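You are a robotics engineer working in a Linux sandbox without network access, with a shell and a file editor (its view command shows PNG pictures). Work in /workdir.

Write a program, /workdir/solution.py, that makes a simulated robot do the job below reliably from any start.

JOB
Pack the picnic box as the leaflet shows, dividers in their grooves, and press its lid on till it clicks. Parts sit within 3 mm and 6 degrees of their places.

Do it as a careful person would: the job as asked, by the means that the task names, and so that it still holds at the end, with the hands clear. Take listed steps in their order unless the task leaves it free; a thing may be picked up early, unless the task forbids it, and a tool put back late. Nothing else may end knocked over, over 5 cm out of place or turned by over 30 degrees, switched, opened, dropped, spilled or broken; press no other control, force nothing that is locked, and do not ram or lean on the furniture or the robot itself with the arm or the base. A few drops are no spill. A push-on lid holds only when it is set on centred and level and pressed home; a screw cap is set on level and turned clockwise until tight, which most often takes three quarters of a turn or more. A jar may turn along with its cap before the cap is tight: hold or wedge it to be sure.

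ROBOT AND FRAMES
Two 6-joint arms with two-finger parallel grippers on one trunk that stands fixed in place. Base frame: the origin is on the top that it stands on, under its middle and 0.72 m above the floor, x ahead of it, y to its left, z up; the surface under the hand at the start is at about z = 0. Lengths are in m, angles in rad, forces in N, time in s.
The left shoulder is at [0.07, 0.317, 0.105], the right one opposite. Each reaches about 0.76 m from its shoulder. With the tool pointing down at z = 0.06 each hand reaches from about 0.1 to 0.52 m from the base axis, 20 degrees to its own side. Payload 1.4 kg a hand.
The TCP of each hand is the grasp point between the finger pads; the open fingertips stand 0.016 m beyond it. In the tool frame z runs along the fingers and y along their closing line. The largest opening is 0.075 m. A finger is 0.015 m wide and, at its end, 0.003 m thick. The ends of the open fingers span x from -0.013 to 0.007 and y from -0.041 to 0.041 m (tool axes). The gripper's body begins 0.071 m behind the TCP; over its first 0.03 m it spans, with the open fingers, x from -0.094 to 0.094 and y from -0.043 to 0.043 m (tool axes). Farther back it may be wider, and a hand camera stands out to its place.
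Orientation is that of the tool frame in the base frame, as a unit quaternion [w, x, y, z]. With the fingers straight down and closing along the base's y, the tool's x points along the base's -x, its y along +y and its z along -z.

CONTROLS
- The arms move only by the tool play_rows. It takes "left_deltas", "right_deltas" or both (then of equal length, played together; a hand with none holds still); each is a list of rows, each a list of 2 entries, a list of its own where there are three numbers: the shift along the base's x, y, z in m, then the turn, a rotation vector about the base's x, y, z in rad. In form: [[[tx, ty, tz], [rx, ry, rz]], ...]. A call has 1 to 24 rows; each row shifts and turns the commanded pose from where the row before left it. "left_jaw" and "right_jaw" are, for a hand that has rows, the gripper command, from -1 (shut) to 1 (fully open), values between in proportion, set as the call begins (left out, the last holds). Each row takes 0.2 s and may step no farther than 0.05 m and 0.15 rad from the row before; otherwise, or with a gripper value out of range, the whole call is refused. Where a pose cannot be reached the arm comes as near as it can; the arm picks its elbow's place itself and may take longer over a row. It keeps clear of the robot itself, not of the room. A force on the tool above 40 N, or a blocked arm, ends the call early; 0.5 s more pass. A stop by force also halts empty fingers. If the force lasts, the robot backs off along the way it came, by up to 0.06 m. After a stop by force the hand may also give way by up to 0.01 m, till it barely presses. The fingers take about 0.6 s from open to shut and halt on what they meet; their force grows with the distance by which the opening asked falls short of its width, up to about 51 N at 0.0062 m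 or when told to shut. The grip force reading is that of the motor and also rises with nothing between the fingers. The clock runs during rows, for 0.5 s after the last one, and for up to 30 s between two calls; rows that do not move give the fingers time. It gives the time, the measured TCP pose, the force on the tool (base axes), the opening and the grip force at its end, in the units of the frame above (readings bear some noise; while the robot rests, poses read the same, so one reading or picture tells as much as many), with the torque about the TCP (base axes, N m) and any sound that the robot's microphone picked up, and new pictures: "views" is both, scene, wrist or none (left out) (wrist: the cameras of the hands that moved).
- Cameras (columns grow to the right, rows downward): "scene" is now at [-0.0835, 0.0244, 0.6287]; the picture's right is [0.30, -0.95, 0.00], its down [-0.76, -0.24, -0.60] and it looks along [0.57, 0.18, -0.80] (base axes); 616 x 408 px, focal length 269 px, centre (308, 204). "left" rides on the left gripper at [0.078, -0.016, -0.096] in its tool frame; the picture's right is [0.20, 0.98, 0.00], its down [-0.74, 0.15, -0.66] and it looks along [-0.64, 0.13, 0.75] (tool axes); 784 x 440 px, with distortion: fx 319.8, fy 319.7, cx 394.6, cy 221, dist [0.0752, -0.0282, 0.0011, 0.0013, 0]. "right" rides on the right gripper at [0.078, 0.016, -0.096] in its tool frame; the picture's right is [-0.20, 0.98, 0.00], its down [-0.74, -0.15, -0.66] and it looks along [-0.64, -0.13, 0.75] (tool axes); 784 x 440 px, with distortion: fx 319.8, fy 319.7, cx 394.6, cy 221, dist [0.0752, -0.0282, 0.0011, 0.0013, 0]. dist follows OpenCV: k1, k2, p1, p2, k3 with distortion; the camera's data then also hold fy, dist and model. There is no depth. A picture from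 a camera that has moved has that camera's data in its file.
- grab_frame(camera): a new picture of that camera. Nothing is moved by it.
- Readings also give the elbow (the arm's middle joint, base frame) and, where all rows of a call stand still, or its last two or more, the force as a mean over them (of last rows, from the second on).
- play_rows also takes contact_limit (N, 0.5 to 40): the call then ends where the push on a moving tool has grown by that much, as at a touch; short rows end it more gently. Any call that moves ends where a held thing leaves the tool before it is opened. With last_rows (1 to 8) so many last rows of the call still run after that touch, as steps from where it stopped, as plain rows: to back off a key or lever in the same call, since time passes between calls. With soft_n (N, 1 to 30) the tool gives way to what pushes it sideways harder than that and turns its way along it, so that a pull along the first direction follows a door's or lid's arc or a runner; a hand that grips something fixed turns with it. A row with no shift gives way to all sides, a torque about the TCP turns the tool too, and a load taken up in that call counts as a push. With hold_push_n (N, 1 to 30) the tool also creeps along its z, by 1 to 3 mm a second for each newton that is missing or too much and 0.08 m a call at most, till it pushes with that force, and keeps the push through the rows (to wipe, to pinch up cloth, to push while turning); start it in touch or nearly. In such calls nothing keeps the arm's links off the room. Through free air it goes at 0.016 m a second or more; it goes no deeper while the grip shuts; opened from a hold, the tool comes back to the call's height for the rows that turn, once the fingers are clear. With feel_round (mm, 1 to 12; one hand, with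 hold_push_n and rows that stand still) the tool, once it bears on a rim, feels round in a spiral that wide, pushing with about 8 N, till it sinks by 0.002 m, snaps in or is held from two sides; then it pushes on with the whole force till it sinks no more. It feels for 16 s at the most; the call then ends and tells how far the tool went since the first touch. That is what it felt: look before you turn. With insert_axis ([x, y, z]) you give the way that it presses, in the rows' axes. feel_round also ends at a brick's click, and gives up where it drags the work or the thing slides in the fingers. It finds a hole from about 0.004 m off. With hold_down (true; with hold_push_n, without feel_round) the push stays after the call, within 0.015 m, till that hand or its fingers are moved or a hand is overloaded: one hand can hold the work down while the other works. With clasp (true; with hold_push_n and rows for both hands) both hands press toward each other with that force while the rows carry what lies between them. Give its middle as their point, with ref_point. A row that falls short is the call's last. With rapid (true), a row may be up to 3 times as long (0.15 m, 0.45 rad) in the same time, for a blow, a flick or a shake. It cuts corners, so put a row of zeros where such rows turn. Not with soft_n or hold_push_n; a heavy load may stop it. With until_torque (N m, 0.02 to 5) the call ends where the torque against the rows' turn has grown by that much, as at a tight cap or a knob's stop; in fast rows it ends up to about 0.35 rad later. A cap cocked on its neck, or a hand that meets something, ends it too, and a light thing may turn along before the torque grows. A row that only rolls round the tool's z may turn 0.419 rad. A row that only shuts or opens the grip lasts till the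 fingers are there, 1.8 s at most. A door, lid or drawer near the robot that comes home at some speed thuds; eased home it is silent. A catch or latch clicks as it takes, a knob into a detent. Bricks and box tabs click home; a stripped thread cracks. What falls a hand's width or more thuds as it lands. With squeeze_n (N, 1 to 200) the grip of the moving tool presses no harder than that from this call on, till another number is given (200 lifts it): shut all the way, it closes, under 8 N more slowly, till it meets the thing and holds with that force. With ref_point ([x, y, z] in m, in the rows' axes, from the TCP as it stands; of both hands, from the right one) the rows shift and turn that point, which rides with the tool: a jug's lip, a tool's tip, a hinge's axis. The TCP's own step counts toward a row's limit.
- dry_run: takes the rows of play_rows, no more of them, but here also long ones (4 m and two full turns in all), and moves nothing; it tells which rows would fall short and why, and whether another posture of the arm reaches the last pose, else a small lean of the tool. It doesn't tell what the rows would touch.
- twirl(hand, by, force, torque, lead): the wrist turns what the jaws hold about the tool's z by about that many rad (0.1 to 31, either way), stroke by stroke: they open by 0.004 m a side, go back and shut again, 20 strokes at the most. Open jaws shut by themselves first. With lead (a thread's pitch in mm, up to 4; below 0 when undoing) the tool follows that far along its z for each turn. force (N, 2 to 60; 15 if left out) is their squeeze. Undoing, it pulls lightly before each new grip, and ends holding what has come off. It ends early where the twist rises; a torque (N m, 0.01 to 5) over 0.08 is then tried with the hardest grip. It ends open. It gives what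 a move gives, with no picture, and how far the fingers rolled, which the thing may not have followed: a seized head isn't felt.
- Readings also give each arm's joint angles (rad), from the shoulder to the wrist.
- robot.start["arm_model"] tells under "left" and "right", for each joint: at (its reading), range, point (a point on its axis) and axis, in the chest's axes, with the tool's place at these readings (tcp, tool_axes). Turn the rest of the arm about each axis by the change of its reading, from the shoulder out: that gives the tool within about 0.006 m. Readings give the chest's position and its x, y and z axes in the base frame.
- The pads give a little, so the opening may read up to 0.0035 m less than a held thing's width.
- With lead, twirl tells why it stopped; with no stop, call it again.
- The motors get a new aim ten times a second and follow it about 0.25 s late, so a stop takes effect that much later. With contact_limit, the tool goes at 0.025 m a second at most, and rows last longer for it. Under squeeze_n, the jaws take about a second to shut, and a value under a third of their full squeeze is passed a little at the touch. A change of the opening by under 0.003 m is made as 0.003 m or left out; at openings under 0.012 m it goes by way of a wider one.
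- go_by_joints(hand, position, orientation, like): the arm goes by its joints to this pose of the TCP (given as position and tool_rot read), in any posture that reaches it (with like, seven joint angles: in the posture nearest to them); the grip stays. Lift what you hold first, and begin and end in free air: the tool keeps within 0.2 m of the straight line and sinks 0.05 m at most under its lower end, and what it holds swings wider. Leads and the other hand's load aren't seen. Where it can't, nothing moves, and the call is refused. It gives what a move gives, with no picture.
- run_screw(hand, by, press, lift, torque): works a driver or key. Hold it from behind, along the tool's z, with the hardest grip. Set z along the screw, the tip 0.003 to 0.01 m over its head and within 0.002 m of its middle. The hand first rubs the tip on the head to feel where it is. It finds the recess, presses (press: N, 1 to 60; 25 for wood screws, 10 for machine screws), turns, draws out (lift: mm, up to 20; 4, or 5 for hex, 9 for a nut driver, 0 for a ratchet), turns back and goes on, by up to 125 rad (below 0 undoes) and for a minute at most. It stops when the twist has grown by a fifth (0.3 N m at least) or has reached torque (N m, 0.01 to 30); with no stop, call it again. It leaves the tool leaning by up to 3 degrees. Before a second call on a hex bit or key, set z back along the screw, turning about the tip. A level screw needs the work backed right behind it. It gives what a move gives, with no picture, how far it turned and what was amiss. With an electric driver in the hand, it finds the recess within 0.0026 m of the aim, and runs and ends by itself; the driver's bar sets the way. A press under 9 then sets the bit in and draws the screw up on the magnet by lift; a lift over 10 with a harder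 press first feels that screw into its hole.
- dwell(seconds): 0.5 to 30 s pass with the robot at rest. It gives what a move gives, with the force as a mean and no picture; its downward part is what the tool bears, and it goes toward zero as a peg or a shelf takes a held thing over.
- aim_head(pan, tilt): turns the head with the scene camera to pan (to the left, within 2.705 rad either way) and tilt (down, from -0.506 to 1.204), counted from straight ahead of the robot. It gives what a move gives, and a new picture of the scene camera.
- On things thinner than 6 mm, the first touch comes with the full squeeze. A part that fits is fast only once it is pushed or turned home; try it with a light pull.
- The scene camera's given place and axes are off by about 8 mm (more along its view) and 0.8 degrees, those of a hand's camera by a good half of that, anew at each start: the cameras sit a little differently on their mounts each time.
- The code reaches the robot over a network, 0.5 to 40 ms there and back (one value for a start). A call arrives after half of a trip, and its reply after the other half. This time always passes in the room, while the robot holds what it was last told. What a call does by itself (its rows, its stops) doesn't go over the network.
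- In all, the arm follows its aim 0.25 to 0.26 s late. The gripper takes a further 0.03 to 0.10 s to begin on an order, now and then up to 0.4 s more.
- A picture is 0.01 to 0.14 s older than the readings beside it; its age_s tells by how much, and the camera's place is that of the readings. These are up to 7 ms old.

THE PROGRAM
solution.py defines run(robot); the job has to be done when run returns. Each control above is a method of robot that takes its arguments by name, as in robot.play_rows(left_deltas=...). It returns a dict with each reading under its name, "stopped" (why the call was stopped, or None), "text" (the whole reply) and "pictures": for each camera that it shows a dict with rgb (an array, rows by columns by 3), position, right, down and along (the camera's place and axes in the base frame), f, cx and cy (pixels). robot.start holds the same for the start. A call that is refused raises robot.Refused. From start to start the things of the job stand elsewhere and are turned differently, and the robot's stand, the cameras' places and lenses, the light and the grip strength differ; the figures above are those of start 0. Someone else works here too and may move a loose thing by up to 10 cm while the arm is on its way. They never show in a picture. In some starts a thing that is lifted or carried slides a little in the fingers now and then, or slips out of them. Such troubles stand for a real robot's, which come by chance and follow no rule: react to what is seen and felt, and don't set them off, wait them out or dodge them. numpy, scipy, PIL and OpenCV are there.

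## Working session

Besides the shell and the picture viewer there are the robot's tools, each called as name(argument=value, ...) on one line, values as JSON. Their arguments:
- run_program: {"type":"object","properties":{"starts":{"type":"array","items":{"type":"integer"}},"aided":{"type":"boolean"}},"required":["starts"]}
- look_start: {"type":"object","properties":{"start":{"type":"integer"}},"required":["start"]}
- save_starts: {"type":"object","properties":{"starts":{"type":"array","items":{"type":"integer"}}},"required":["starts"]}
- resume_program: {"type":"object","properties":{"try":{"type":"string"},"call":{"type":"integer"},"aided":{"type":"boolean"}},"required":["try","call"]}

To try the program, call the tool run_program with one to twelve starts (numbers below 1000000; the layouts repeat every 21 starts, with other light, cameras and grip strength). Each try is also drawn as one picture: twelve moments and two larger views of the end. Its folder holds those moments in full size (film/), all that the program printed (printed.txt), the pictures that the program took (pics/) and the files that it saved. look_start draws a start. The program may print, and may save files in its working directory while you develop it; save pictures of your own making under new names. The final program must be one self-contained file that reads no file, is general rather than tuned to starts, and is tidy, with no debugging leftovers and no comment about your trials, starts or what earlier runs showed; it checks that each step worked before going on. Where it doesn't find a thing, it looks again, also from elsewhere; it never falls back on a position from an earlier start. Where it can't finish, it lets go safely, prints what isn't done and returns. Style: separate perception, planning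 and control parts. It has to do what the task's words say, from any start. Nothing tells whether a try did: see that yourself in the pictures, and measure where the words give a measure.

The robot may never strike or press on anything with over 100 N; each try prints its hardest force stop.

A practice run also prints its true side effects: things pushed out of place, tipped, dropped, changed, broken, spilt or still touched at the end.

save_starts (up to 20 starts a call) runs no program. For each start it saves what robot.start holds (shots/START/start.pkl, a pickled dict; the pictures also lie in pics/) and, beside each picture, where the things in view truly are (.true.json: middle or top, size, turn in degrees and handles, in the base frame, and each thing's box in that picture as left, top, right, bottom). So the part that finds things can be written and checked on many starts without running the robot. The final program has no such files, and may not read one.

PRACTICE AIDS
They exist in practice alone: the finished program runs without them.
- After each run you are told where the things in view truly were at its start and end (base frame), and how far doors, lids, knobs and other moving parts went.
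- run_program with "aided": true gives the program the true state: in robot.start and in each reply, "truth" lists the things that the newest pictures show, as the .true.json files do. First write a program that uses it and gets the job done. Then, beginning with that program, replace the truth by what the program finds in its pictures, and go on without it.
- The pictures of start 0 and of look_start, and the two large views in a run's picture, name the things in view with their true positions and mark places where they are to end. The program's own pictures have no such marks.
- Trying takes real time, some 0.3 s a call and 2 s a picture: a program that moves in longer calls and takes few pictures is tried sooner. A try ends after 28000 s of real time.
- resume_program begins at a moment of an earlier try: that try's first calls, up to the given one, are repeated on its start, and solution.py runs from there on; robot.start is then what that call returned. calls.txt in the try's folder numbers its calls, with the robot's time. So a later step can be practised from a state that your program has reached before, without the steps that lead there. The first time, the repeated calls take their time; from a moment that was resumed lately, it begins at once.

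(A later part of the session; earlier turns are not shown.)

```bash
cd /workdir && sed -n 1,400p src/f_control.py
```

```text
# ======================================================================================
# Control: moving an arm
# ======================================================================================

class Setback(Exception):
    """A step did not work out and has to be begun again."""


class Slip(Setback):
    """The robot reports that the held thing has left the fingers; with soft food that is often a false alarm."""


class Shortfall(Setback):
    """The robot would not go where a row led."""


class Arm:
    """Moves one hand, and passes on to the scene what the robot reports."""

    STRIDE, SWING, ROWS = 0.04, 0.14, 24
    STICTION = np.array([6, 7, 12, 10, 7, 6]) * 1e-3    # how far a joint's aim may stray before it follows
    SETTLING = (2.2, -1.6, 1.05, -0.5, 0)

    def __init__(self, robot, planner, hand):
        self.robot, self.planner, self.scene, self.hand = robot, planner, planner.scene, hand
        self.command, self.settled = hand.reading, 1
        self.perch = hand.reading   # where the last travel ended
        self.snapped = False    # whether the lid has been heard to snap on while this hand held it

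    def _length(self, step):
        return max(norm(step[:3]) / self.STRIDE, norm(step[3:]) / self.SWING)

    def _falls_short(self, reply):
        return any(key.startswith(self.hand.name + " hand") for key in reply)

    def play(self, *readings, still=0, opening=None, **options):
        """Lead the arm through readings, a row or more for each."""
        name, rows = self.hand.name, []
        for start, end in zip((self.command, *readings), readings):
            step = step_between(start, end)
            count = int(self._length(step)) + 1
            rows += [(step / count).reshape(2, 3).tolist()] * count
        rows += [[[0, 0, 0], [0, 0, 0]]] * still
        if opening is not None:
            options[name + "_jaw"] = float(np.clip(2 * opening / OPEN - 1, -1, 1))
        for first in range(0, len(rows), self.ROWS):
            try:
                reply = self.robot.play_rows(**{name + "_deltas": rows[first:first + self.ROWS]}, **options)
            except self.robot.Refused as refusal:
                self.resume()
                raise Setback(str(refusal))
            self.scene.read(reply)
            self.snapped |= self.hand.held is self.scene.lid and any(word in reply.get("heard", "") for word in ("snap", "click"))
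            log("HEARD", reply["heard"]) if "heard" in reply else 0  #DEV
            short = self._falls_short(reply)
            if readings and (short or "force" in (reply["stopped"] or "")):
                self.planner.barred.append((self.hand, self.hand.truth(readings[-1])))
            if short or reply["stopped"]:
                log("STOP", reply["stopped"], [(k, v) for k, v in reply.items() if " hand" in k])  #DEV
                self.resume()
                if not reply["stopped"]:
                    raise Shortfall("the arm does not reach there")
                raise (Slip if "left the tool" in reply["stopped"] else Setback)(reply["stopped"])
        self.command = readings[-1] if readings else self.command

    def resume(self):
        """Go on from where the tool has got to."""
        self.command, self.settled = self.hand.reading, 0

    def _reading_for(self, pose):
        reading = self.hand.reading_for(pose)
        if self.hand.linkage.joints(reading)[2] < Linkage.BEND + 0.08:
            self.planner.barred.append((self.hand, pose))
            raise Setback("the arm would be overstretched")
        return reading

    def _rocked(self, reading, amount):
        """A reading with every joint rocked a little, in the way that shifts the fingertips least."""
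        linkage = self.hand.linkage
        joints = linkage.joints(reading)
        ways = np.array(list(itertools.product((1,), *[(1, -1)] * 4, (1,)))) * self.STICTION
        way = ways[norm((linkage.tool(joints + ways) - linkage.tool(joints))[:, :3, 3]).argmin()]
        rocked = (joints + amount * way).clip(np.minimum(linkage.LOW, joints), np.maximum(linkage.HIGH, joints))
        return linkage.tool(rocked) @ inverse(linkage.tool(joints)) @ reading

    def slide(self, *poses, settle=True, alarms=4, **options):
        """Go straight through true poses. Rocking the joints on the way keeps their friction from holding them back."""
        way = [self.command]
        for pose in poses:
            start, step = way[-1], step_between(way[-1], self._reading_for(pose))
            count = max(int(max(norm(step[:3]) / (9 * MM), norm(step[3:]) / 0.07)) + 1, min(len(poses), 2))
            way += [stepped(start, step * k / count) for k in range(1, count + 1)]
        amounts = [1.6 * (-1) ** k for k in range(len(way) - 2, 0, -1)] + list(self.SETTLING if settle else [0])
        try:
            self.play(*map(self._rocked, way[1:] + way[-1:] * len(self.SETTLING), amounts), **options)
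        except Shortfall:       # close to the robot's body there may be no room to rock
            self.play(way[-1], still=2, **options)
        except Slip:
            held = self.hand.held
            if not (alarms and held and not held.kind.squeeze and self.holds(self.hand.girth)):
                raise
            return self.slide(*poses, settle=settle, alarms=alarms - 1, **options)
        lag = step_between(self.command, self.hand.reading)
        log("   slide", lag * 1e3, self.hand.force)  #DEV
        if settle and (norm(lag[:3]) < 2.5 * MM or self.settled == 0):
            self.settled += 1
            self.command = stepped(self.command, lag / min(self.settled, 6))

    def miss(self, pose, lever=25 * MM):
        """How far the worst of the points within a lever's length of the pads is from where it should be."""
        step = step_between(self.hand.pose @ shift(*BITE), pose @ shift(*BITE))
        return max(norm(step[:3]), lever * norm(step[3:]))

    def steer(self, goal, tolerance, lever=25 * MM, rounds=3, watch=(), **options):
        """Slide to a goal, which each look refines, until the tool is seen within the tolerance of it."""
        for _ in range(rounds):
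            self.slide(goal(), **options)
            self.look(*watch)
            log("   miss", step_between(self.hand.pose, goal()) * 1e3)  #DEV
            if self.miss(goal(), lever) < tolerance:
                return
        if self.miss(goal(), lever) > tolerance + 3 * MM:
            raise Setback("the hand does not get where it should")

    def lowest(self, pose):
        """The height of the lowest point of the gripper, or of what it holds, at a tool pose."""
        return carry(pose, load_points(self.hand))[:, 2].min()

    def above(self, pose):
        """A pose raised clear of everything on the table, with the wrist bent no further than it can."""
        linkage = self.hand.linkage
        reading = self.hand.reading_for(raised(self.hand, pose, max(self.planner.cruise() - self.lowest(pose), 0)))
        joints = linkage.joints(reading)
        eased = np.r_[joints[:3], joints.clip(linkage.LOW + 0.03, linkage.HIGH - 0.03)[3:]]
        return self.hand.truth(linkage.tool(eased) @ inverse(linkage.tool(joints)) @ reading)

    def rise(self):
        """Go up clear of everything on the table; where the arm cannot go straight up, it goes back the way it came."""
        try:
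            if self.lowest(self.hand.pose) < self.planner.cruise() - 8 * MM:
                self.slide(self.above(self.hand.pose), settle=False)
            if self.lowest(self.hand.pose) < self.planner.cruise() - 14 * MM:
                self.resume()
                self.slide(self.above(self.hand.pose))
        except Shortfall:
            self.play(self.perch, still=2)

    def reaches(self, *poses):
        """Ask the robot whether it would travel to a true pose and slide on to others; if not, the last is barred."""
        self.rise()
        readings = [self.hand.reading_for(pose) for pose in poses]
        way = [self.command, *self.planner.route(self.hand, self.hand.reading, readings[0])[5::5], *readings[1:]]
        rows = [step_between(start, end).reshape(2, 3).tolist() for start, end in zip(way, way[1:])]
        reply = self.robot.dry_run(**{self.hand.name + "_deltas": rows})
        if self._falls_short(reply):
            log("BARRED", reply["text"][:130])  #DEV
            self.planner.barred.append((self.hand, poses[-1]))
        return not self._falls_short(reply)

    def travel(self, pose, opening=None):
        """Go over everything on the table to a true pose."""
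        self.rise()
        way, kept = self.planner.route(self.hand, self.hand.reading, self._reading_for(pose)), [self.command]
        for reading, after in zip(way[1:], way[2:]):
            turned = abs(self.hand.linkage.joints(after) - self.hand.linkage.joints(kept[-1]))[:3].max()
            if self._length(step_between(kept[-1], after)) >= 1 or turned > self.SWING:
                kept.append(reading)
        self.play(*kept[1:], way[-1], still=2, opening=opening)
        self.perch = self.command
        log("   travel", step_between(self.hand.pose, pose) * 1e3)  #DEV

    def look(self, *watch):
        """Take a picture, which has to show the watched things."""
        self.scene.observe(self.hand.name, self.robot.grab_frame(camera=self.hand.name)["pictures"][self.hand.name])
        self.expect(*watch)

    def expect(self, *things):
        for thing in things:
            if not self.scene.shows(thing):
                if thing is not self.hand.held:
                    self.scene.lose(thing)
                raise Setback("the %s is not where it was" % thing.kind.name)

    def work_jaws(self, *readings, **order):
        """Give the fingers an order and time; food that gives in them is easily reported as gone, so that is ignored."""
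        with contextlib.suppress(Setback):
            self.play(*readings, still=not readings, **order)

    def close(self, width, squeeze):
        """Shut the fingers on something of a width, with a force or else till it is slightly dented; tells if they hold it."""
        if squeeze:     # a hard grip stops short, so that it does not fling a thing that it slides off
            self.play(still=1, opening=max(width - 16 * MM, 0) * (squeeze > 20), squeeze_n=squeeze)
            return self.holds(width)
        start, force = max(self.hand.width, width + RUN_UPS[0]), 1
        for tries_left in range(3, -1, -1):
            self.work_jaws(shift(z=0.2 * MM) @ self.command, self.command, opening=0, squeeze_n=force)
            dent = width - self.hand.width
            log(" nip", "%.1f" % ((start - width) * 1e3), force, "%.1f" % (dent * 1e3), self.hand.grip)  #DEV
            if dent > 1.5 * MM or not tries_left:
                break
            force = min(self.hand.grip + 0.6, 3) if dent < 0 and self.hand.grip > 1.3 else 1
            self.work_jaws(opening=start, squeeze_n=200)
        self.work_jaws(opening=self.hand.width + 0.2 * MM, squeeze_n=200)     # left shut, they would creep on
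        return 1.5 * MM < dent < width / 3 or self.holds(width)

    def holds(self, width):
        """Whether the fingers bear on something of about this width."""
        forces = [self.hand.grip]
        while np.mean(forces) < 1.2 and len(forces) < 3:
            self.work_jaws()
            forces.append(self.hand.grip)
        log(" holds", self.hand.width * 1e3, width * 1e3, forces)  #DEV
        return np.mean(forces) > 0.5 and 0.5 * width < self.hand.width < 1.2 * width + 3 * MM


# ======================================================================================
# Control: the job
# ======================================================================================

class Packer:
    """Packs the parts one by one, and checks each step by sight or touch."""

    ATTEMPTS = 12
    PRESSES = ((0, 19), (-2, 21), (2, 21), (0, 30))     # the lid's sidestep along the box in mm, and the force in N

    def __init__(self, robot):
        self.robot, self.scene = robot, Scene(robot.start)
        self.planner = Planner(self.scene)
        self.arms = {hand: Arm(robot, self.planner, hand) for hand in self.planner.hands}
        self.attempts, self.placings = Counter(), Counter()
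        self.reviews, self.reviewed = 0, False
        self.since = 0      # the count of pictures when the last review began
        self.move, self.unseen, self.presses = None, 0, 0
        self.gaze = robot.start["head pan, tilt"]

    @property
    def closed(self):
        return any(arm.snapped for arm in self.arms.values())

    def run(self):
        self.scene.observe("scene", self.robot.start["pictures"]["scene"])
        self.finish()

    def finish(self):
        while (thing := self.upcoming()) and self.attempts[thing] < self.ATTEMPTS:
            checkpoint(self, thing)  #DEV
            self.attempts[thing] += 1
            try:
                self.advance(thing)
            except (Setback, ValueError) as setback:
                log("ERROR", __import__("traceback").format_exc()) if isinstance(setback, ValueError) else 0  #DEV
                print("Setback with the %s: %s" % (thing.kind.name, setback))
                log("SETBACK", setback)  #DEV
        self.withdraw()
        undone = [t.kind.name for t in self.scene.parts if not t.packed or self.planner.misfit(t) > 1]
        undone += ["lid"] * (not self.closed)
        print("Not done: " + ", ".join(undone) if undone else "The box is packed and its lid has clicked home.")

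    def leeway(self, thing):
        """The share of the tolerance that a part may use up: little at first, more once it has been set right."""
        return max(min(0.5 + 0.17 * self.placings[thing], 1.2), 0.83 * (self.reviews > 0))

    def upcoming(self):
        """The thing to deal with next; the box itself stands for a look at it from both sides."""
        scene = self.scene
        held = [hand.held for hand in self.arms if hand.held]
        if held or self.closed:
            return None if self.closed else held[0]
        part = self.planner.next_part()
        if not scene.box.sure or not (part or self.reviewed):
            return scene.box
        return part or scene.lid

    def advance(self, thing):
        """Bring a thing one stage nearer to where it belongs."""
        self.steady()
        if thing is self.scene.box:
            return self.review()
        self.locate(self.scene.box)
        if not isinstance(thing.parent, Hand):
            self.locate(thing)
            packable = thing.parent is self.scene.box and thing.kind is not LID
            if packable and (self.verified(thing) or not self.mendable(thing)):
                log("PACKED", thing.kind.name, "%.2f" % self.planner.misfit(thing))  #DEV
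                thing.packed = True
                if thing.kind in DIVIDERS and self.planner.misfit(thing) < 1:
                    self.scene.settle(thing, self.planner.place(thing))
                return
            if self.beyond_reach(thing):
                return self.haul() if thing.kind is LID else self.rake(thing)
            self.pick(thing)
            self.reviewed &= thing.kind is LID or self.reviews > 2
        self.scene.focus, arm = thing, self.arms[thing.parent]
        due = thing is (self.planner.next_part() or self.scene.lid) and self.move.spot is None and self.unseen < 2
        if not (due and self.planner.set_down(arm.hand, self.planner.delivery(thing), self.move.width)):
            self.set_aside(arm)
        elif thing.kind in DIVIDERS:
            self.insert(arm)
        elif thing.kind is LID:
            self.cover(arm)
        else:
            self.put(arm, lambda: self.planner.delivery(thing), self.scene.box)

    def steady(self):
        """Make sure that what should be in a hand still is, and that both hands are clear of the table's things."""
        for hand, arm in self.arms.items():
            if hand.held:
                arm.play(still=3)
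            if hand.held and not arm.holds(hand.girth):
                arm.look()
                if not self.scene.shows(hand.held) or hand.held.kind.squeeze:
                    print("The %s has slipped out of the fingers." % hand.held.kind.name)
                    self.scene.lose(hand.held)
                    arm.play(still=2, opening=min(hand.girth + 20 * MM, OPEN))
            arm.rise()

    def withdraw(self):
        """Set down whatever is still held, and draw both hands back."""
        for hand, arm in self.arms.items():
            steps = [] if self.closed else [self.steady, lambda: hand.held and self.set_aside(arm)]
            for step in steps + [lambda: hand.held and self.lower(arm), lambda: arm.travel(self.planner.parking(hand))]:
                with contextlib.suppress(Setback):
                    step()

    # ---- looking ----------------------------------------------------------------------

    def overview(self, sideways=0.0, down=0.0):
        reply = self.robot.aim_head(pan=self.gaze[0] + sideways, tilt=min(self.gaze[1] + down, 1.2))
        self.scene.read(reply)
        self.scene.observe("scene", reply["pictures"]["scene"])

    def make_way(self, arm, point):
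        """Draw the other arm back if it stands near a point."""
        for other in self.arms.values():
            if other is not arm and self.planner.crowds(other.hand, arm.hand, point):
                other.travel(self.planner.parking(other.hand, point))

    def inspect(self, point, across=np.zeros(3), distance=0.07):
        """Look at a point with the hand that reaches it best, across a direction if one is given."""
        for _ in range(12):
            hand, pose = self.planner.viewpoint(point, across, distance)
            arm = self.arms[hand]
            self.make_way(arm, point)
            if arm.reaches(pose):
                break
        else:
            raise Setback("no hand gets a view of it")
        arm.travel(pose, opening=None if hand.held or hand.width > 20 * MM else OPEN)
        arm.look()
        return arm

    def review(self):
        """Look at the box from its long side and its short side, and note which parts are still in their places."""
        box = self.scene.box
        self.locate(box)
        packed, self.since = [thing for thing in self.scene.parts if thing.packed], self.scene.count
        for thing in packed:
            thing.packed = not thing.kind.small
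        try:
            for axis in (0, 1) if packed else (1,):
                self.inspect(box.middle, box.pose[:3, axis], 0.09)
        finally:
            for thing in packed:
                thing.packed = thing.seen > self.since and self.planner.misfit(thing) < max(0.83, self.leeway(thing))
        self.reviewed = len(packed) == len(self.scene.parts)
        self.reviews += self.reviewed
        log("REVIEW", " ".join("%.2f" % self.planner.misfit(t) + "?" * (t.seen <= self.since) for t in packed))  #DEV

    def mendable(self, thing):
        """Whether a part that is off its place can be taken out again."""
        return self.attempts[thing] < self.ATTEMPTS - 2 and self.planner.choose(thing) is not None

    def verified(self, thing):
        """Whether a part in the box is in its place; if that is in doubt, it is looked at from two sides."""
        for axis in (0, 1):
            if thing.seen <= self.since or self.leeway(thing) < self.planner.misfit(thing) < 3:
                self.inspect(thing.middle, thing.pose[:3, axis] if thing.kind in DIVIDERS else self.scene.box.pose[:3, axis])
        if thing.lost:
            raise Setback("it is not where it was put")
        return self.planner.misfit(thing) <= self.leeway(thing)

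    def lookouts(self, thing):
        """Look ever more widely for a thing, pausing after each look."""
        yield
        if thing.parent:
            yield self.inspect(thing.middle, thing.pose[:3, 0])
        yield self.overview()
        if thing.known:
            yield self.inspect(thing.middle, distance=0.1)
        for hand, arm in self.arms.items():
            arm.travel(self.planner.parking(hand))
        for sideways, down in ((0, 0), (0.5, -0.15), (-0.6, 0), (0, 0.25)):
            yield self.overview(sideways, down)
        for point in self.planner.beats(thing):
            with contextlib.suppress(Setback):
                self.inspect(point, distance=0.1)
            yield

    def locate(self, thing):
        """Find a thing and confirm it from close by."""
```

```bash
cd /workdir && sed -n 400,670p src/f_control.py
```

```text
        """Find a thing and confirm it from close by."""
        self.scene.focus = thing
        for _ in self.lookouts(thing):
            if not thing.lost and not thing.sure:
                count = self.scene.count
                for axis in (0, 1):
                    if not (thing.sure or thing.lost):
                        self.inspect(thing.middle, np.zeros(3) if thing.kind.small and not axis else thing.pose[:3, axis])
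                if thing.seen > count:
                    thing.sure = True
                else:
                    self.scene.refute(thing)
                    if thing.kind.small and self.planner.next_part() is not thing:
                        raise Setback("it was something else")
            if not thing.lost:
                return
        self.scene.phantoms.clear()
        self.scene.unsearched[:] = 1
        self.attempts[thing] += self.ATTEMPTS // 3
        raise Setback("the %s is not to be found" % thing.kind.name)

    # ---- taking -----------------------------------------------------------------------

    def approach(self, thing, strokes):
        """Hover over a thing, ready for the best grip on it as it is seen from there."""
        prefer = None
        for _ in range(40):
            thing.reconsider()
            move = self.planner.choose(thing, prefer, strokes)
            if move is None:
                break
            arm, pose = self.arms[move.hand], thing.pose @ move.tool
            if prefer and prefer[0] is arm.hand and arm.miss(arm.above(pose), 0.06) < 25 * MM:
                if arm.reaches(arm.above(pose), pose):
                    return arm, move
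                continue
            log("pick", thing.kind.name, move.hand.name, np.array(move.cost) * (1, 1e3), thing.middle * 1e3, "tilt %.0f" % (np.arccos(-(thing.pose @ move.tool)[2, 2]) / DEG), move.spot is None)  #DEV
            self.make_way(arm, thing.middle)
            if arm.reaches(arm.above(pose), pose):
                arm.travel(arm.above(pose), move.opening - 7 * MM * (not thing.kind.squeeze))
                arm.look(thing)
                prefer = move.hand, pose
        self.planner.barred.clear()
        thing.sure = False
        if thing is self.upcoming() and (other := self.planner.neighbour(thing)):
            self.pick(other) if other.sure and not other.lost else self.locate(other)
        raise Setback("no grip reaches it")

    def pick(self, thing, strokes=None):
        arm, move = self.approach(thing, strokes)
        height = carry(thing.pose, thing.kind.points)[:, 2].max() + 7 * MM - arm.lowest(thing.pose @ move.tool)
        arm.steer(lambda: raised(arm.hand, thing.pose @ move.tool, np.clip(height, 10 * MM, 40 * MM)), 3 * MM,
                  watch=[thing], opening=move.opening)
        if thing.reconsider():
            raise Setback("it lies the other way round")
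        arm.steer(lambda: thing.pose @ move.tool, 1.8 * MM)
        if not arm.close(move.width, thing.kind.squeeze):
            arm.play(still=3, opening=move.opening, squeeze_n=200)
            self.scene.lose(thing)
            raise Setback("the fingers did not close on it")
        self.scene.take(arm.hand, thing, inverse(move.tool), move.width)
        self.move, self.unseen = move, 0
        arm.rise()

    def beyond_reach(self, thing):
        """Whether a far thing is better drawn nearer first; gripping and drawing take turns if one of them fails."""
        excess, attempts = self.planner.remoteness(thing) - EASY_REACH, self.attempts[thing]
        if thing.kind is LID:
            return excess > 0.03 and attempts % 3 > 0 and self.planner.foothold() is not None
        return thing.kind.small and excess > 0.015 and (attempts % 4 == 0 or self.planner.choose(thing) is None)

    def haul(self):
        """Draw the lid nearer with the fingertips pressed on its top."""
        lid, (hand, pose, way) = self.scene.lid, self.planner.foothold()
        arm, seen = self.arms[hand], lid.middle
        log("haul", way * 1e3, seen * 1e3)  #DEV
        self.make_way(arm, seen)
        if not arm.reaches(arm.above(pose), pose):
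            raise Setback("the fingertips do not reach it")
        arm.travel(arm.above(pose), opening=0)
        arm.look(lid)
        arm.steer(lambda: raised(hand, shift(*lid.middle - seen) @ pose, 14 * MM), 3 * MM)
        pressed = shift(*lid.middle - seen - (0, 0, 6 * MM)) @ pose
        lid.put(shift(*0.75 * way) @ lid.pose, spread(np.array([20, 20, 2]), np.array([2, 2, 10])))
        lid.sure = False
        arm.slide(pressed, settle=False)
        arm.play(*[hand.reading_for(shift(*share * way) @ pressed) for share in np.linspace(0, 1, 8)], still=1)
        arm.rise()

    def rake(self, thing):
        """Draw a part nearer under the lid, which is then in hand and has to be set aside."""
        lid = self.scene.lid
        self.locate(lid)
        strokes = self.planner.strokes(thing)
        if not strokes:
            raise Setback("it is out of reach")
        self.pick(lid, strokes)
        arm, stroke, seen = self.arms[lid.parent], self.move.stroke, thing.middle
        if stroke is None:      # the lid has to stand elsewhere first
            return
        log("rake", len(stroke), stroke[0][:3, 3] * 1e3, stroke[-1][:3, 3] * 1e3)  #DEV
        goal, _ = self.bring(arm, lambda: shift(*(thing.middle - seen) * (1, 1, 0)) @ stroke[0], None)
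        arm.steer(lambda: goal(shift(z=32 * MM)), 4 * MM, 0.1)
        arm.steer(goal, 3 * MM, 0.1)
        ways = [pose @ inverse(stroke[0]) for pose in stroke[1:]]
        poses = [way @ goal() for way in ways]
        thing.put(ways[-2] @ thing.pose, spread(np.array([10, 10, 3]), 8))
        thing.sure = False
        arm.slide(*poses, settle=False)
        arm.rise()

    # ---- setting down -----------------------------------------------------------------

    def bring(self, arm, target, parent):
        """Carry the held thing to above a target; gives a function for the tool's pose there, and the room it has."""
        thing = arm.hand.held

        def goal(offset=np.eye(4)):
            if self.planner.cramped(arm.hand, target() @ choice[0] @ inverse(thing.local), self.move.width):
                raise Setback("it has shifted in the fingers so that they find no room")
            return target() @ choice[0] @ offset @ inverse(thing.local)

        self.make_way(arm, target()[:3, 3])
        while choice := self.planner.set_down(arm.hand, target(), self.move.width):
            if arm.reaches(arm.above(goal()), goal()):
                break
        else:
            raise Setback("it cannot be set down as it is held")
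        log("bring room", choice[1] * 1e3)  #DEV
        arm.travel(arm.above(goal()))
        arm.look(*[parent] * bool(parent))
        if not self.scene.shows(thing) and self.unseen < 2 and (parent or thing.kind is not LID):
            self.unseen += 1
            raise Setback("it is not seen in the fingers")
        return goal, choice[1]

    def release(self, arm, parent, opening):
        thing = arm.hand.held
        opening = min(max(opening, arm.hand.width + 3.2 * MM), OPEN)
        arm.play(still=2, opening=opening)
        if arm.hand.girth + 3 * MM < arm.hand.width < opening - 2.5 * MM:     # the fingers are wedged in something
            arm.play(still=2, opening=arm.hand.width - 3 * MM)
        self.scene.leave(arm.hand, parent, self.planner.place(thing)[2, 3] if parent else self.scene.level(thing.middle))
        self.placings[thing] += parent is not None
        arm.rise()
        if thing.kind in DIVIDERS:
            arm = self.inspect(thing.middle, thing.pose[:3, 0])
        else:
            arm.look()
        arm.expect(thing)
        log("DONE", thing.kind.name, "%.2f" % self.planner.misfit(thing), self.planner.error(thing))  #DEV

    def put(self, arm, target, parent):
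        goal, room = self.bring(arm, target, parent)
        if parent is None and not self.planner.vacant(arm.hand.held, target()):
            raise Setback("something lies on the spot")
        thing = arm.hand.held
        cupped = parent and thing.kind in CAKES
        if parent:
            aside = np.zeros(3) if cupped else self.planner.entry(arm.hand, goal(), self.move.width)
            log("   entry", aside @ parent.pose[:3, :3] * 1e3)  #DEV
            arm.steer(lambda: shift(*aside + (0, 0, 35 * MM)) @ goal(), 1.2 * MM, watch=[parent])
            if aside.any():
                arm.steer(lambda: shift(*aside + (0, 0, 6 * MM)) @ goal(), 3 * MM, rounds=1)
        try:
            arm.steer(goal, (1.2 if parent else 2.5) * MM, rounds=2)
        except Setback:
            self.planner.barred += [(arm.hand, goal())] * (parent is None)
            raise
        if parent and thing.lost:
            self.unseen += 1
            raise Setback("it has shifted in the fingers")
        self.release(arm, parent, self.move.width + 2 * np.clip(room, 1.2 * MM, (1.7 if cupped else 6) * MM))

    def set_aside(self, arm):
        """Set the held thing down on a free spot, to be taken again in a better grip."""
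        spot, hand = self.move.spot, arm.hand
        if spot is None or not self.planner.vacant(hand.held, spot) or not self.planner.set_down(hand, spot, self.move.width):
            spot = self.move.spot = self.planner.refuge(hand, self.move.width)
        if spot is None:
            raise Setback("there is no free spot for it")
        self.put(arm, lambda: spot, None)

    def lower(self, arm):
        """Lower the held thing where it is until it touches, and let go."""
        with contextlib.suppress(Setback):
            arm.slide(shift(z=-arm.lowest(arm.hand.pose)) @ arm.hand.pose, settle=False, contact_limit=4)
        self.release(arm, None, OPEN)

    def square(self, arm):
        """Press the held divider on the box's floor in a light grip, so that it sits square in the fingers."""
        thing, box = arm.hand.held, self.scene.box
        ratings = [self.planner.set_down(arm.hand, pose, self.move.width) for pose in self.planner.stands(thing)]
        side = np.argmin([rating[2] if rating else np.inf for rating in ratings])
        goal, _ = self.bring(arm, lambda: self.planner.stands(thing)[side], box)
        arm.steer(lambda: goal(shift(z=14 * MM)), 2 * MM, watch=[box])
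        arm.slide(goal(shift(z=-3 * MM)), settle=False, opening=0, squeeze_n=5)
        arm.close(self.move.width, thing.kind.squeeze)
        arm.look()
        self.scene.seat(arm.hand, FLOOR)
        log("   seated", twist_of(arm.hand.held.local @ self.move.tool) * 1e3, arm.hand.force)  #DEV

    def insert(self, arm):
        """Feel the far end into its groove and push it home along the box, then feel the near end down into its own."""
        thing, box = arm.hand.held, self.scene.box
        self.square(arm)
        goal, _ = self.bring(arm, lambda: self.planner.place(thing), box)
        half, near = thing.kind.half[0], -np.sign((goal() @ thing.local)[:3, 0] @ box.pose[:3, :2].sum(1))

        def stage(height, back, dip=7, far_side=0, near_side=0):
            """The tool's pose for the near end's height, the far end's dip and either end's sidestep, in mm."""
            end = shift(near * half)
            slant = turn(2, near * (near_side - far_side) * MM / half / 2) @ turn(1, -near * dip * MM / half / 2)
            return goal(shift(near * back * MM, near_side * MM, height * MM) @ end @ slant @ inverse(end))

        def offset():
            """How far the divider's middle is from its place, back towards the near end and up."""
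            there = inverse(goal() @ thing.local) @ thing.pose
            return near * there[0, 3], there[2, 3]

        arm.steer(lambda: stage(34, 9), 1.5 * MM, half, watch=[box, thing])
        arm.steer(lambda: stage(25, 9), 0.9 * MM, half)
        for sway, home in ((1.2, 2.2), (2, 2.8), (3, 3.4)):
            first = 5 if thing.kind is LONG_DIVIDER else 7.5
            ways = zip((first, first - 1, first - 2, first - 3, first - 4, 0, -1), sway * np.array([0, 1, -1, 1, -1, 0.4, 0]))
            arm.slide(*[stage(25, back, 7, side, side / 2) for back, side in ways])
            self.scene.jostle()
            arm.look()
            log("   home", np.array(offset()) * 1e3, self.planner.error(thing))  #DEV
            if offset()[0] < home * MM:
                break
        else:
            raise Setback("it has not found its first groove")
        arm.steer(lambda: stage(24, -0.6, 5), 0.9 * MM, half, rounds=2)
        ways = zip((22, 21, 20, 19, 18, 15), (0, 1.2, -1.2, 1.8, -1.8, 0))
        arm.slide(*[stage(height, -0.5, 2, 0, side) for height, side in ways])
        for _ in range(2):
            self.scene.jostle()
            arm.look()
            log("   in", np.array(offset()) * 1e3, self.planner.error(thing), arm.hand.force)  #DEV
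            if arm.hand.force[2] > 6 and offset()[1] > 9 * MM:
                raise Setback("it has not found its second groove")
            arm.slide(stage(-1, 0, 0))
        self.release(arm, box, 15 * MM)

    def cover(self, arm):
        """Set the lid on, centred and level, and press it ever harder until it snaps."""
        lid, box = arm.hand.held, self.scene.box
        goal, _ = self.bring(arm, lambda: self.planner.place(lid), box)
        arm.steer(lambda: goal(shift(z=24 * MM)), 1.5 * MM, 0.1, watch=[box])
        arm.steer(lambda: goal(shift(z=13 * MM)), 1 * MM, 0.1)
        along, most = self.PRESSES[self.presses % len(self.PRESSES)]
        seat = goal(shift(along * MM))
        arm.slide(shift(z=2 * MM) @ seat)
        for depth in (3, 5, 7, 9, 12, 16, 20, 24):
            if not arm.snapped and arm.hand.force[2] < most:
                arm.play(arm.hand.reading_for(shift(z=-depth * MM) @ seat), still=2)
                log("   press", depth, arm.hand.force)  #DEV
        arm.play(arm.hand.reading_for(shift(z=10 * MM * (not arm.snapped)) @ seat))
        if not arm.snapped:     # its rim may have shifted something, so the box is looked over again
            self.presses, self.reviewed = self.presses + 1, False
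            self.scene.jostle()
            self.move.spot = self.planner.refuge(arm.hand, self.move.width)
            raise Setback("it has not snapped on")
        self.release(arm, box, self.move.width + 16 * MM)


def run(robot):
    Packer(robot).run()
```

```bash
cd /workdir && sed -n 1,270p src/c_image.py; cat sub.py; ls runs/043_start207/pics | grep -E "png" | tr '\n' ' ' | cut -c1-2500
```

```text
# ======================================================================================
# Perception: pictures and outlines
# ======================================================================================

class Picture:
    """A white-balanced picture with its lens, less the veil of something milky that it was taken through."""

    def __init__(self, data, gain, veil=np.zeros(3)):
        self.raw = data["rgb"]
        self.rgb = (self.raw.astype("f4") * gain.astype("f4") - veil.astype("f4")).clip(0) / (1 - veil.astype("f4") / 140)
        self.focal = np.array([data["f"], data.get("fy", data["f"])])
        self.centre = np.array([data["cx"], data["cy"]])
        self.dist = np.array(data.get("dist", np.zeros(5)), float)
        self.size = np.array(self.raw.shape[1::-1])
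        smooth = cv2.GaussianBlur(self.rgb, (3, 3), 0.6) / 255
        hue, saturation, value = cv2.split(cv2.cvtColor(smooth, cv2.COLOR_RGB2HSV))
        hue[hue > 300] -= 360
        saturation[hue > 140] *= -1
        self.hsv = hue, saturation, value
        self.field = 1.15 * (self.rays(np.array([(0, 0), self.size]))[:, :2] ** 2).sum(1).max()
        self._paints = {}

    def paint(self, name):
        """How well each pixel matches the paint, from 0 to 1."""
        if name not in self._paints:
            match = np.ones(self.raw.shape[:2], "f4")
            for channel, bounds in zip(self.hsv, PAINTS[name]):
                if bounds:
                    a, b, c, d = bounds
                    match *= np.minimum((channel - a) / (b - a), (d - channel) / (d - c)).clip(0, 1)
            self._paints[name] = match
        return self._paints[name]

    def pixels(self, points):
        """Pixels of points given in the camera's frame."""
        xy = points[..., :2] / points[..., 2:].clip(1e-4)
        x, y = xy[..., 0], xy[..., 1]
        k1, k2, p1, p2, k3 = self.dist
        r2 = np.minimum(x * x + y * y, self.field)
        tangential = np.stack([2 * p1 * x * y + p2 * (r2 + 2 * x * x), p1 * (r2 + 2 * y * y) + 2 * p2 * x * y], -1)
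        radial = 1 + r2 * (k1 + r2 * (k2 + r2 * k3))
        return (xy * radial[..., None] + tangential * (r2 < self.field)[..., None]) * self.focal + self.centre

    def rays(self, pixels):
        flat = ((pixels - self.centre) / self.focal).reshape(-1, 1, 2).astype(float)
        xy = cv2.undistortPoints(flat, np.eye(3), self.dist).reshape(-1, 2)
        return np.c_[xy, np.ones(len(xy))]

    def shows(self, pixels, border=4):
        return ((pixels > border) & (pixels < self.size - 1 - border)).all(-1)


def probe(image, pixels):
    pixels = pixels.astype("f4")
    return cv2.remap(image, pixels[..., 0], pixels[..., 1], cv2.INTER_LINEAR, borderMode=cv2.BORDER_REPLICATE)


def silhouette(picture, solid, pose, spacing, near=0.02):
    """Points on a piece's outline (camera frame) and their outward normals in the picture."""
    sight = solid.edges.mean(1) + pose[:3, 3] @ pose[:3, :3]
    gloss = solid.gloss * (norm(pose[:3, 3]) < 0.35)
    seen = (solid.sides @ sight[:, :, None])[..., 0] < -gloss * norm(sight)[:, None] * abs(solid.sides[..., 1])
    ends = carry(pose, solid.edges[seen[:, 0] != seen[:, 1]])
    flipped = seen[seen[:, 0] != seen[:, 1], 1]
    ends[flipped] = ends[flipped, ::-1]
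    ends = ends[ends[..., 2].max(1) > near]
    if not len(ends):
        return np.zeros((0, 3)), np.zeros((0, 2))
    way = ends[:, ::-1] - ends
    ends = ends + way * ((near - ends[..., 2:]).clip(0) / way[..., 2:].clip(1e-9))
    flat = ends[..., :2] / ends[..., 2:]
    length = norm(flat[:, 1] - flat[:, 0]) * picture.focal[0]
    spacing = np.clip(length.sum() / 40, 1, spacing)
    order = np.argsort(np.arctan2(*(flat.mean(1) - flat.mean((0, 1))).T))
    marks = np.r_[0, np.cumsum(np.maximum(length[order] / spacing, 4 * (gloss > 0)))]
    along = np.arange(0.5, marks[-1])
    i = np.searchsorted(marks, along, "right") - 1
    a, b = ends[order[i], 0], ends[order[i], 1]
    t = ((along - marks[i]) / (marks[i + 1] - marks[i]))[:, None]
    t = t / b[:, 2:] / ((1 - t) / a[:, 2:] + t / b[:, 2:])
    points = a + (b - a) * t
    pixels = picture.pixels(points)
    tangent = picture.pixels(points + (b - a) * 1e-3) - pixels
    normals = tangent[:, ::-1] * (-1, 1) / norm(tangent)[:, None].clip(1e-12)
    keep = picture.shows(pixels)
    return points[keep], normals[keep]


def contour(picture, solid, pose, spacing):
    """A piece's outline with its normals and shades; a wall seen from outside shows the lit inner edge of its rim."""
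    def facing(points):
        local = carry(inverse(pose), points)
        excess = abs(local[:, :2]) - (solid.high[:2] - solid.high[:2].min())
        out = np.sign(local[:, :2]) * (excess / solid.high[:2].min()).clip(0) ** (1 if solid.layers[0, 3] > 0.01 else 9)
        return -((out / norm(out)[:, None]) @ pose[:3, :2].T * points).sum(1) / norm(points), local[:, 2]

    points, normals = silhouette(picture, solid, pose, spacing)
    if not solid.wall or norm(pose[:3, 3]) > 0.35:
        return points, normals, np.full(len(points), SHADES.get(solid.paint, 0))
    sine, height = facing(points)
    keep = (height > 3 * MM) | (sine > 0.45)
    rim, inward = silhouette(picture, solid.mouth, pose, spacing)
    sharp = facing(rim)[0] > 0
    return (np.vstack([points[keep], rim[sharp]]), np.vstack([normals[keep], -inward[sharp]]),
            np.repeat([SHADES.get(solid.paint, 0), 1], [keep.sum(), sharp.sum()]))


def hidden(points, others, margin):
    """Which points (camera frame) lie behind one of the (solid, pose) pairs."""
    covered = np.zeros(len(points), bool)
    if not others or not len(points):
        return covered
    poses = np.array([pose for _, pose in others])
    centres = carry(poses, np.array([solid.centre for solid, _ in others])[:, None])
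    share = ((centres * points).sum(-1) / (points * points).sum(1)).clip(0, 1)
    near = norm(points * share[..., None] - centres) < np.array([[solid.radius + margin] for solid, _ in others])
    for i in np.flatnonzero(near.any(1)):
        back = inverse(poses[i])
        covered[near[i]] |= others[i][0].blocks(back[:3, 3], carry(back, points[near[i]]), margin)
    return covered


class Outline:
    """The visible outline of a thing in a picture, as points fixed to the thing."""

    def __init__(self, picture, solids, pose, others, spacing=4.0):
        self.picture, self.blends = picture, solids[0].blends
        found = []
        for solid in (s for s in solids if s.paint in PAINTS):
            points, normals, shades = contour(picture, solid, pose @ solid.offset, spacing)
            beside = points + np.c_[normals, np.zeros(len(points))] * points[:, 2:] * 2 / picture.focal[0]
            mates = [(s, pose @ s.offset) for s in solids if s is not solid and s.paint != "clear"]
            alike = [(s, p) for s, p in mates if s.paint in (solid.paint, "plain")]
            alike += [(s, p) for s, p in others if solid.paint == "dark" and s.paint in ("grey", "plain")]
            keep = ~hidden(points, mates, -0.3 * MM) & ~hidden(beside * 3, alike, 0.0)
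            keep &= ~hidden(points * (1 - 4 * MM / norm(points))[:, None], others, 0.8 * MM)
            if solid.capped:
                keep &= carry(inverse(pose), points)[:, 2] < solid.high[2] - 1.5 * MM
            paint = "shell" if solid.wall and solid.paint == "yellow" else solid.paint     # a rim's lit top is pale
            found.append((points[keep], normals[keep], shades[keep, None], np.full(keep.sum(), paint)))
        points, self.normals, self.shades, self.paints = (np.concatenate(c) for c in zip(*found))
        self.points = carry(inverse(pose), points)
        self.pixels = picture.pixels(points)

    def __len__(self):
        return len(self.points)

    def paint_at(self, pixels):
        """The match of each point's own paint at pixels shaped (points, any, 2)."""
        match = np.zeros(pixels.shape[:2], "f4")
        for name in set(self.paints):
            rows = self.paints == name
            match[rows] = probe(self.picture.paint(name), pixels[rows])
        return match

    def contrast(self, offsets, gap):
        """How well the outline parts its paint from the rest when moved by each offset."""
        pixels, across = self.pixels[:, None] + offsets, self.normals[:, None] * gap
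        inside, outside = self.paint_at(pixels - across), self.paint_at(pixels + across)
        if self.blends:
            step = probe(self.picture.rgb, pixels - across) - probe(self.picture.rgb, pixels + across)
            outside *= 1 - 0.6 * inside * (norm(step) / 20).clip(0, 1)
        return (inside - outside).mean(0)

    def slopes(self, pose):
        """How far each point moves outward, in pixels, per twist of the thing."""
        moves = np.concatenate([np.broadcast_to(np.eye(3)[:, None], (3, len(self), 3)),
                                np.cross(np.eye(3)[:, None], self.points)])
        moved = self.picture.pixels(carry(pose, self.points + 1e-5 * moves))
        return ((moved - self.picture.pixels(carry(pose, self.points))) * self.normals).sum(-1).T / 1e-5

    def edges(self, reach):
        """The likeliest edge within reach pixels of each point: its pixel and its strength."""
        limit = np.ceil(reach.max()) + 2
        steps = np.arange(-limit, limit + 0.1, 0.5)
        lines = self.pixels[:, None] + self.normals[:, None] * steps[:, None]
        sideways = self.normals[:, None, ::-1] * (1, -1)
        colour = sum(probe(self.picture.rgb, lines + sideways * k) for k in (-1, 0, 1)) / 3
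        match = self.paint_at(lines)
        change = colour[:, 2:] - colour[:, :-2]
        jump = norm(change)
        middle, steps = jump[:, 3:-3], steps[4:-4]
        peak = (middle >= jump[:, 2:-4]) & (middle > jump[:, 4:-2]) & self.picture.shows(lines[:, 4:-4], 2)
        light = np.log(colour.sum(-1) + 30)
        shade = (self.shades * (light[:, 2:-6] - light[:, 6:-2]) - 0.03).clip(0, 0.35)
        paint = np.maximum(match[:, :-8], match[:, 2:-6]) * (1 - np.where(self.shades, 1, 0.75) * match[:, 8:])
        unpainted = 0.18 * (reach[:, None] < 5)
        strength = peak * np.maximum(np.maximum(paint, shade), unpainted) * (middle / 14).clip(0, 1)
        best = (strength * (1 - 0.7 * (steps / reach[:, None]) ** 2).clip(0)).argmax(1)
        rows, window = np.arange(len(self)), np.arange(-3, 4)
        near = change[rows[:, None], best[:, None] + 3 + window]
        weight = (near * near[:, 3:4]).sum(-1)
        weight = (weight - 0.4 * weight[:, 3:4]).clip(0) + 1e-9
        offset = steps[best] + 0.5 * (weight * window).sum(1) / weight.sum(1)
        return self.pixels + self.normals * offset[:, None], strength[rows, best] * (abs(steps[best]) < reach)


@dataclass
class Match:
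    """A thing's pose in the camera's frame, and what the edges alone say of its twist."""
    pose: np.ndarray
    information: np.ndarray
    pull: np.ndarray
    support: float      # share of the outline that lies on an edge
    snugness: float     # the same, counting each point less the farther it is from the edge
    contrast: float     # share of it that parts the thing's paint from the rest
    count: int


def slide_onto(picture, solids, pose, others, reach):
    """Move a pose across the picture to where its outline fits best; gives (pose, contrast)."""
    outline = Outline(picture, solids, pose, others, spacing=8.0)
    if len(outline) < 8:
        return pose, 0.0
    offset = np.zeros(2)
    for pitch in (max(reach / 8, 1.0), max(reach / 24, 0.5)):
        span = np.arange(-reach, reach + 0.01, pitch)
        offsets = np.stack(np.meshgrid(span, span), -1).reshape(-1, 2)
        scores = outline.contrast(offset + offsets, max(1.2, 0.7 * pitch))
        best = np.argmax(scores * (1 - 0.1 * (norm(offsets) / reach) ** 2))
        offset, reach = offset + offsets[best], pitch
    middle = carry(pose, outline.points).mean(0)
    ray = picture.rays(picture.pixels(middle) + offset)[0]
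    return shift(*(ray * norm(middle) / norm(ray) - middle)) @ pose, scores[best]


def fit(picture, solids, expected, covariance, others, start=None, rounds=6, puff=0.25):
    """Fit an outline to the edges in a picture, given a Gaussian belief about its pose; it may swell by some pixels."""
    pose = expected if start is None else start
    prior = np.zeros((7, 7))
    prior[:6, :6], prior[6, 6] = np.linalg.inv(covariance + 1e-12 * np.eye(6)), 1 / puff ** 2
    widest, swell, match = 60.0 if start is None else 10.0, 0.0, None
    for _ in range(rounds):
        outline = Outline(picture, solids, pose, others)
        if len(outline) < 8:
            return None
        slopes = outline.slopes(pose)
        reach = (3 * np.sqrt(((slopes @ covariance) * slopes).sum(1)) + 1.5).clip(2.5, widest)
        edges, strength = outline.edges(reach)
        slopes = np.c_[slopes, np.ones(len(outline))]
        for scale in np.geomspace(reach.mean() / 2, max(reach.mean() / 8, 0.35), 5):
            miss = ((edges - picture.pixels(carry(pose, outline.points))) * outline.normals).sum(1) - swell
            weight = strength / (1 + (miss / scale) ** 2 / 2) ** 2 / (0.3 + scale) ** 2
            information, pull = slopes.T @ (slopes * weight[:, None]), slopes.T @ (weight * miss)
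            away = np.r_[twist_of(inverse(expected) @ pose), swell]
            step = np.linalg.solve(information + prior, pull - prior @ away)
            pose, swell = pose @ twisted(step[:6]), swell + step[6]
        pull += information @ away
        share = information[:6, 6] / (information[6, 6] + prior[6, 6])
        match = Match(pose, information[:6, :6] - np.outer(share, information[6, :6]), pull[:6] - share * pull[6],
                      np.mean((strength > 0.1) & (abs(miss) < 1.0)), np.mean((strength > 0.1) / (1 + (miss / 0.4) ** 2)),
                      outline.contrast(np.zeros((1, 2)), 1.5)[0], len(outline))
        match.dbg = outline, edges, strength, miss, swell  #DEV
        if reach.max() <= 2.5 and abs(slopes @ step).max() < 0.15:
            break
        widest = max(2.5, min(widest, reach.max()) / 2.2)
    return match


def swirl_score(picture, pose):
    """How well the line on an omelette's visible face follows a spiral that ends at the slice's top."""
    angle = np.linspace(0, 14, 240)
    radius, face = (2 + angle) * MM, -np.sign(pose[:3, 0] @ pose[:3, 3]) * OMELETTE.half[0]
    spirals = [np.stack([face + 0 * angle, hand * radius * np.cos(angle) + y, 0.665 * radius * np.sin(angle) + z], -1)
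               for hand in (-1, 1) for y in np.linspace(-1.5, 1.5, 7) * MM for z in np.linspace(-0.8, 0.8, 5) * MM]
    light = picture.rgb.sum(-1) + 30
    line = (1 - light / cv2.GaussianBlur(light, (0, 0), 2)).clip(-0.08, 0.08)
    return (probe(line, picture.pixels(carry(pose, np.array(spirals) + OMELETTE.middle))) @ radius).max() / radius.sum() / 0.08


def sub(f,a,b):
    import glob
    f=glob.glob('/workdir/src/'+f+'*')[0];s=open(f).read();assert s.count(a)==1,(f,s.count(a),a);open(f,'w').write(s.replace(a,b))
def cut(f,a,b,new):
    import glob
    f=glob.glob('/workdir/src/'+f+'*')[0];s=open(f).read();assert s.count(a)==1,(f,s.count(a),a);i=s.index(a);j=s.index(b,i+1) if b else len(s);open(f,'w').write(s[:i]+new+s[j:])
000_left.png 000_right.png 000_scene.png 004_left.png 007_left.png 012_left.png 016_left.png 019_left.png 022_left.png 028_left.png 030_left.png 034_left.png 039_left.png 041_left.png 043_left.png 046_left.png 048_left.png 051_left.png 053_left.png 055_left.png 058_left.png 060_left.png 068_left.png 071_left.png 075_left.png 080_left.png 084_left.png 086_left.png 092_left.png 095_left.png 098_left.png 103_left.png 105_left.png 107_left.png 110_left.png 112_left.png 115_left.png 117_left.png 120_left.png 127_left.png 130_left.png 133_left.png 137_left.png 139_left.png 146_left.png 148_left.png 150_left.png 153_left.png 157_left.png 160_left.png 162_left.png 169_left.png 171_left.png 174_left.png 177_left.png 180_left.png 183_left.png 187_left.png 190_left.png 192_left.png 199_left.png 201_left.png 203_left.png 207_left.png 210_left.png 213_left.png 215_left.png 222_left.png 224_left.png 226_left.png 230_left.png 233_left.png 236_left.png 239_left.png 243_left.png 245_left.png 247_left.png 252_left.png 256_left.png 262_left.png 264_left.png 266_left.png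 271_left.png 273_left.png 276_left.png 281_left.png 283_left.png 285_left.png 288_left.png 292_left.png 295_left.png 298_left.png 301_left.png 304_left.png 307_left.png 310_left.png 314_left.png 317_left.png 320_left.png 
```

```bash
cd /workdir && grep -n -i -E "roll|cloth" src/b_parts.py; sed -n '/^PLAN/,/^$/p' src/b_parts.py; cat runs/043_start200/printed.txt | head -30; cat runs/043_start207/printed.txt | head -30; ls shots | wc -l; cat ev.py | head -60
```

```text
158:CLOTH = Kind("cloth", [block("clear", 65, 65, 0, 45, 65, 20)], True)
166:ROLL = Kind("roll", [block("dark", 17.85, 17.85, 0, 29.75, 17.85, 0.4, capped=True), lathe("rice", [(29.65, 16.9), (29.75, 16.9)])],
185:        (ROLL, -63, 44.2, 0), (ROLL, -21, 44.2, 0), (ROLL, 21, 44.2, 0), (ROLL, 63, 44.2, 0),
PLAN = [(LONG_DIVIDER, 0, 19, 0), (SHORT_DIVIDER, 15.8, -24.5, 90),
        (ROLL, -63, 44.2, 0), (ROLL, -21, 44.2, 0), (ROLL, 21, 44.2, 0), (ROLL, 63, 44.2, 0),
        (BLUE_CUP, -63.8, -24.8, 0), (RED_CUP, -12.8, -24.8, 0), (PINK_CAKE, -63.8, -24.8, 0), (GREEN_CAKE, -12.8, -24.8, 0),
        (OMELETTE, 32.1, -24.8, 0), (OMELETTE, 54, -24.8, 0), (BOTTLE, 79.2, -24.8, 0)]

Setback with the bottle: stopped in row 10 (left hand): the held thing left the tool; the commanded pose is now the measured one
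The bottle has slipped out of the fingers.
Setback with the roll: no grip reaches it
Setback with the roll: no grip reaches it
Setback with the roll: the roll is not where it was
Not done: roll
Setback with the roll: it is not seen in the fingers
Setback with the lid: it is not seen in the fingers
Setback with the lid: the hand does not get where it should
Setback with the lid: the hand does not get where it should
Setback with the roll: no grip reaches it
Setback with the roll: no grip reaches it
Setback with the roll: no grip reaches it
Setback with the roll: no grip reaches it
Setback with the roll: no grip reaches it
Setback with the roll: no grip reaches it
Setback with the roll: no grip reaches it
Setback with the roll: no grip reaches it
Setback with the roll: no grip reaches it
Setback with the roll: no grip reaches it
Setback with the roll: no grip reaches it
Not done: roll, blue cup, red cup, pink cake, green cake, omelette, omelette, bottle, lid
40
"""ev.py tag runs.. : replay whole runs, collect est-true errors in the box frame -> ev/tag.pkl ; ev.py -s tag.. summary"""
import os;os.environ['OMP_NUM_THREADS']=os.environ['OPENBLAS_NUM_THREADS']='1'
import sys,glob,pickle,collections,numpy as np
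def job(run):
    from replay import replay,NAME
    from main import Hand,carry,inverse,shift,turn,heading,DEG,norm,LID,DIVIDERS
    out=[]
    try:
      for n,nm,sc,truth in replay(run):
        if nm=='scene' or not sc.box.sure: continue
        b=[x for x in truth or [] if x['name']=='picnic box']
        if not b or norm(sc.camera.pose[:3,3]-sc.box.middle)>.27: continue
        b=b[0];yaw=b['yaw']+180*round((heading(sc.box.pose)/DEG-b['yaw'])/180);TB=shift(*b['centre'][:2],.006)@turn(2,yaw*DEG)
        wide=False
        for k,m in sc.fits:
            if m and k in('box','long divider','short divider') and m.count>50:
                t=sc.box if k=='box' else sc.parts[k[0]=='s']
                if t is sc.box or t.parent is sc.box: out.append((run,n,'sup',k,m.support,m.snugness,wide))
            wide=k=='WIDE'
        for t in sc.parts+[sc.lid]:
            held=isinstance(t.parent,Hand)
            if not t.known or t.kind in DIVIDERS or not sc.shows(t) or not(t.parent is sc.box or held and sc.in_box(t.middle) and t.middle[2]<(.08 if t is sc.lid else .062)): continue
            e=carry(inverse(sc.box.pose),t.middle[None])[0]
            c=[(carry(inverse(TB),np.array([x['centre']]))[0],x) for x in truth if x['name']==NAME.get(t.kind.name,t.kind.name)]
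            if not c: continue
            p,x=min(c,key=lambda q:norm(q[0]-e))
            eye=carry(inverse(sc.box.pose),sc.camera.pose[None,:3,3])[0];d=(e-eye)/norm(e-eye)
            if t is sc.lid: e[2]=p[2]
            out.append((run,n,'held' if held else 'box',t.kind.name.split()[-1],(e-p)*1e3,d,sc.parts.index(t) if t is not sc.lid else 13,x['tilt']))
    except Exception as ex:
        import traceback;traceback.print_exc();print(run)
    return out
def summary(tag,verbose=2.2):
    R=pickle.load(open(f'ev/{tag}.pkl','rb'));print('##',tag)
    for k in('box','long divider','short divider'):
        v=np.array([r[4:] for r in R if r[2]=='sup' and r[3]==k],float)
        print(' ',k[:5],len(v),'sup %.3f snug %.3f wide %.3f'%tuple(v.mean(0)),'<.75: %.3f'%(v[:,0]<.75).mean(),end=';')
    print()
    for w in('held','box'):
        for k in('roll','cup','cake','omelette','bottle','lid'):
            q=[r for r in R if r[2]==w and r[3]==k and np.linalg.norm(r[4])<8 and r[7]<12]
            if not q: continue
            e=np.array([r[4] for r in q]);d=np.array([r[5] for r in q]);h=d[:,:2]/np.linalg.norm(d[:,:2],axis=1)[:,None];n=np.linalg.norm(e[:,:2],axis=1)
            al=(e[:,:2]*h).sum(1);si=e[:,0]*h[:,1]-e[:,1]*h[:,0]
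            print('  %-4s %-8s n%3d along %5.2f±%.2f side %5.2f±%.2f z %5.2f±%.2f rms %.2f >1.8: %.2f max %.1f'%(w,k,len(q),al.mean(),al.std(),si.mean(),si.std(),e[:,2].mean(),e[:,2].std(),np.sqrt((n**2).mean()),(n>1.8).mean(),n.max()))
if __name__=='__main__':
    if sys.argv[1]=='-s': [summary(t) for t in sys.argv[2:]];sys.exit()
    runs=[]
    for a in sys.argv[2:]:
        n,_,s=a.partition('.');runs+=[n+'.'+d.split('start')[-1] for d in sorted(glob.glob(f'/workdir/runs/{int(n):03d}_start{s or "*"}'))]
    import multiprocessing as mp,main,replay
    with mp.Pool(2) as p: R=sum(p.map(job,runs,1),[])
    os.makedirs('ev',exist_ok=True);pickle.dump(R,open(f'ev/{sys.argv[1]}.pkl','wb'));summary(sys.argv[1])
```

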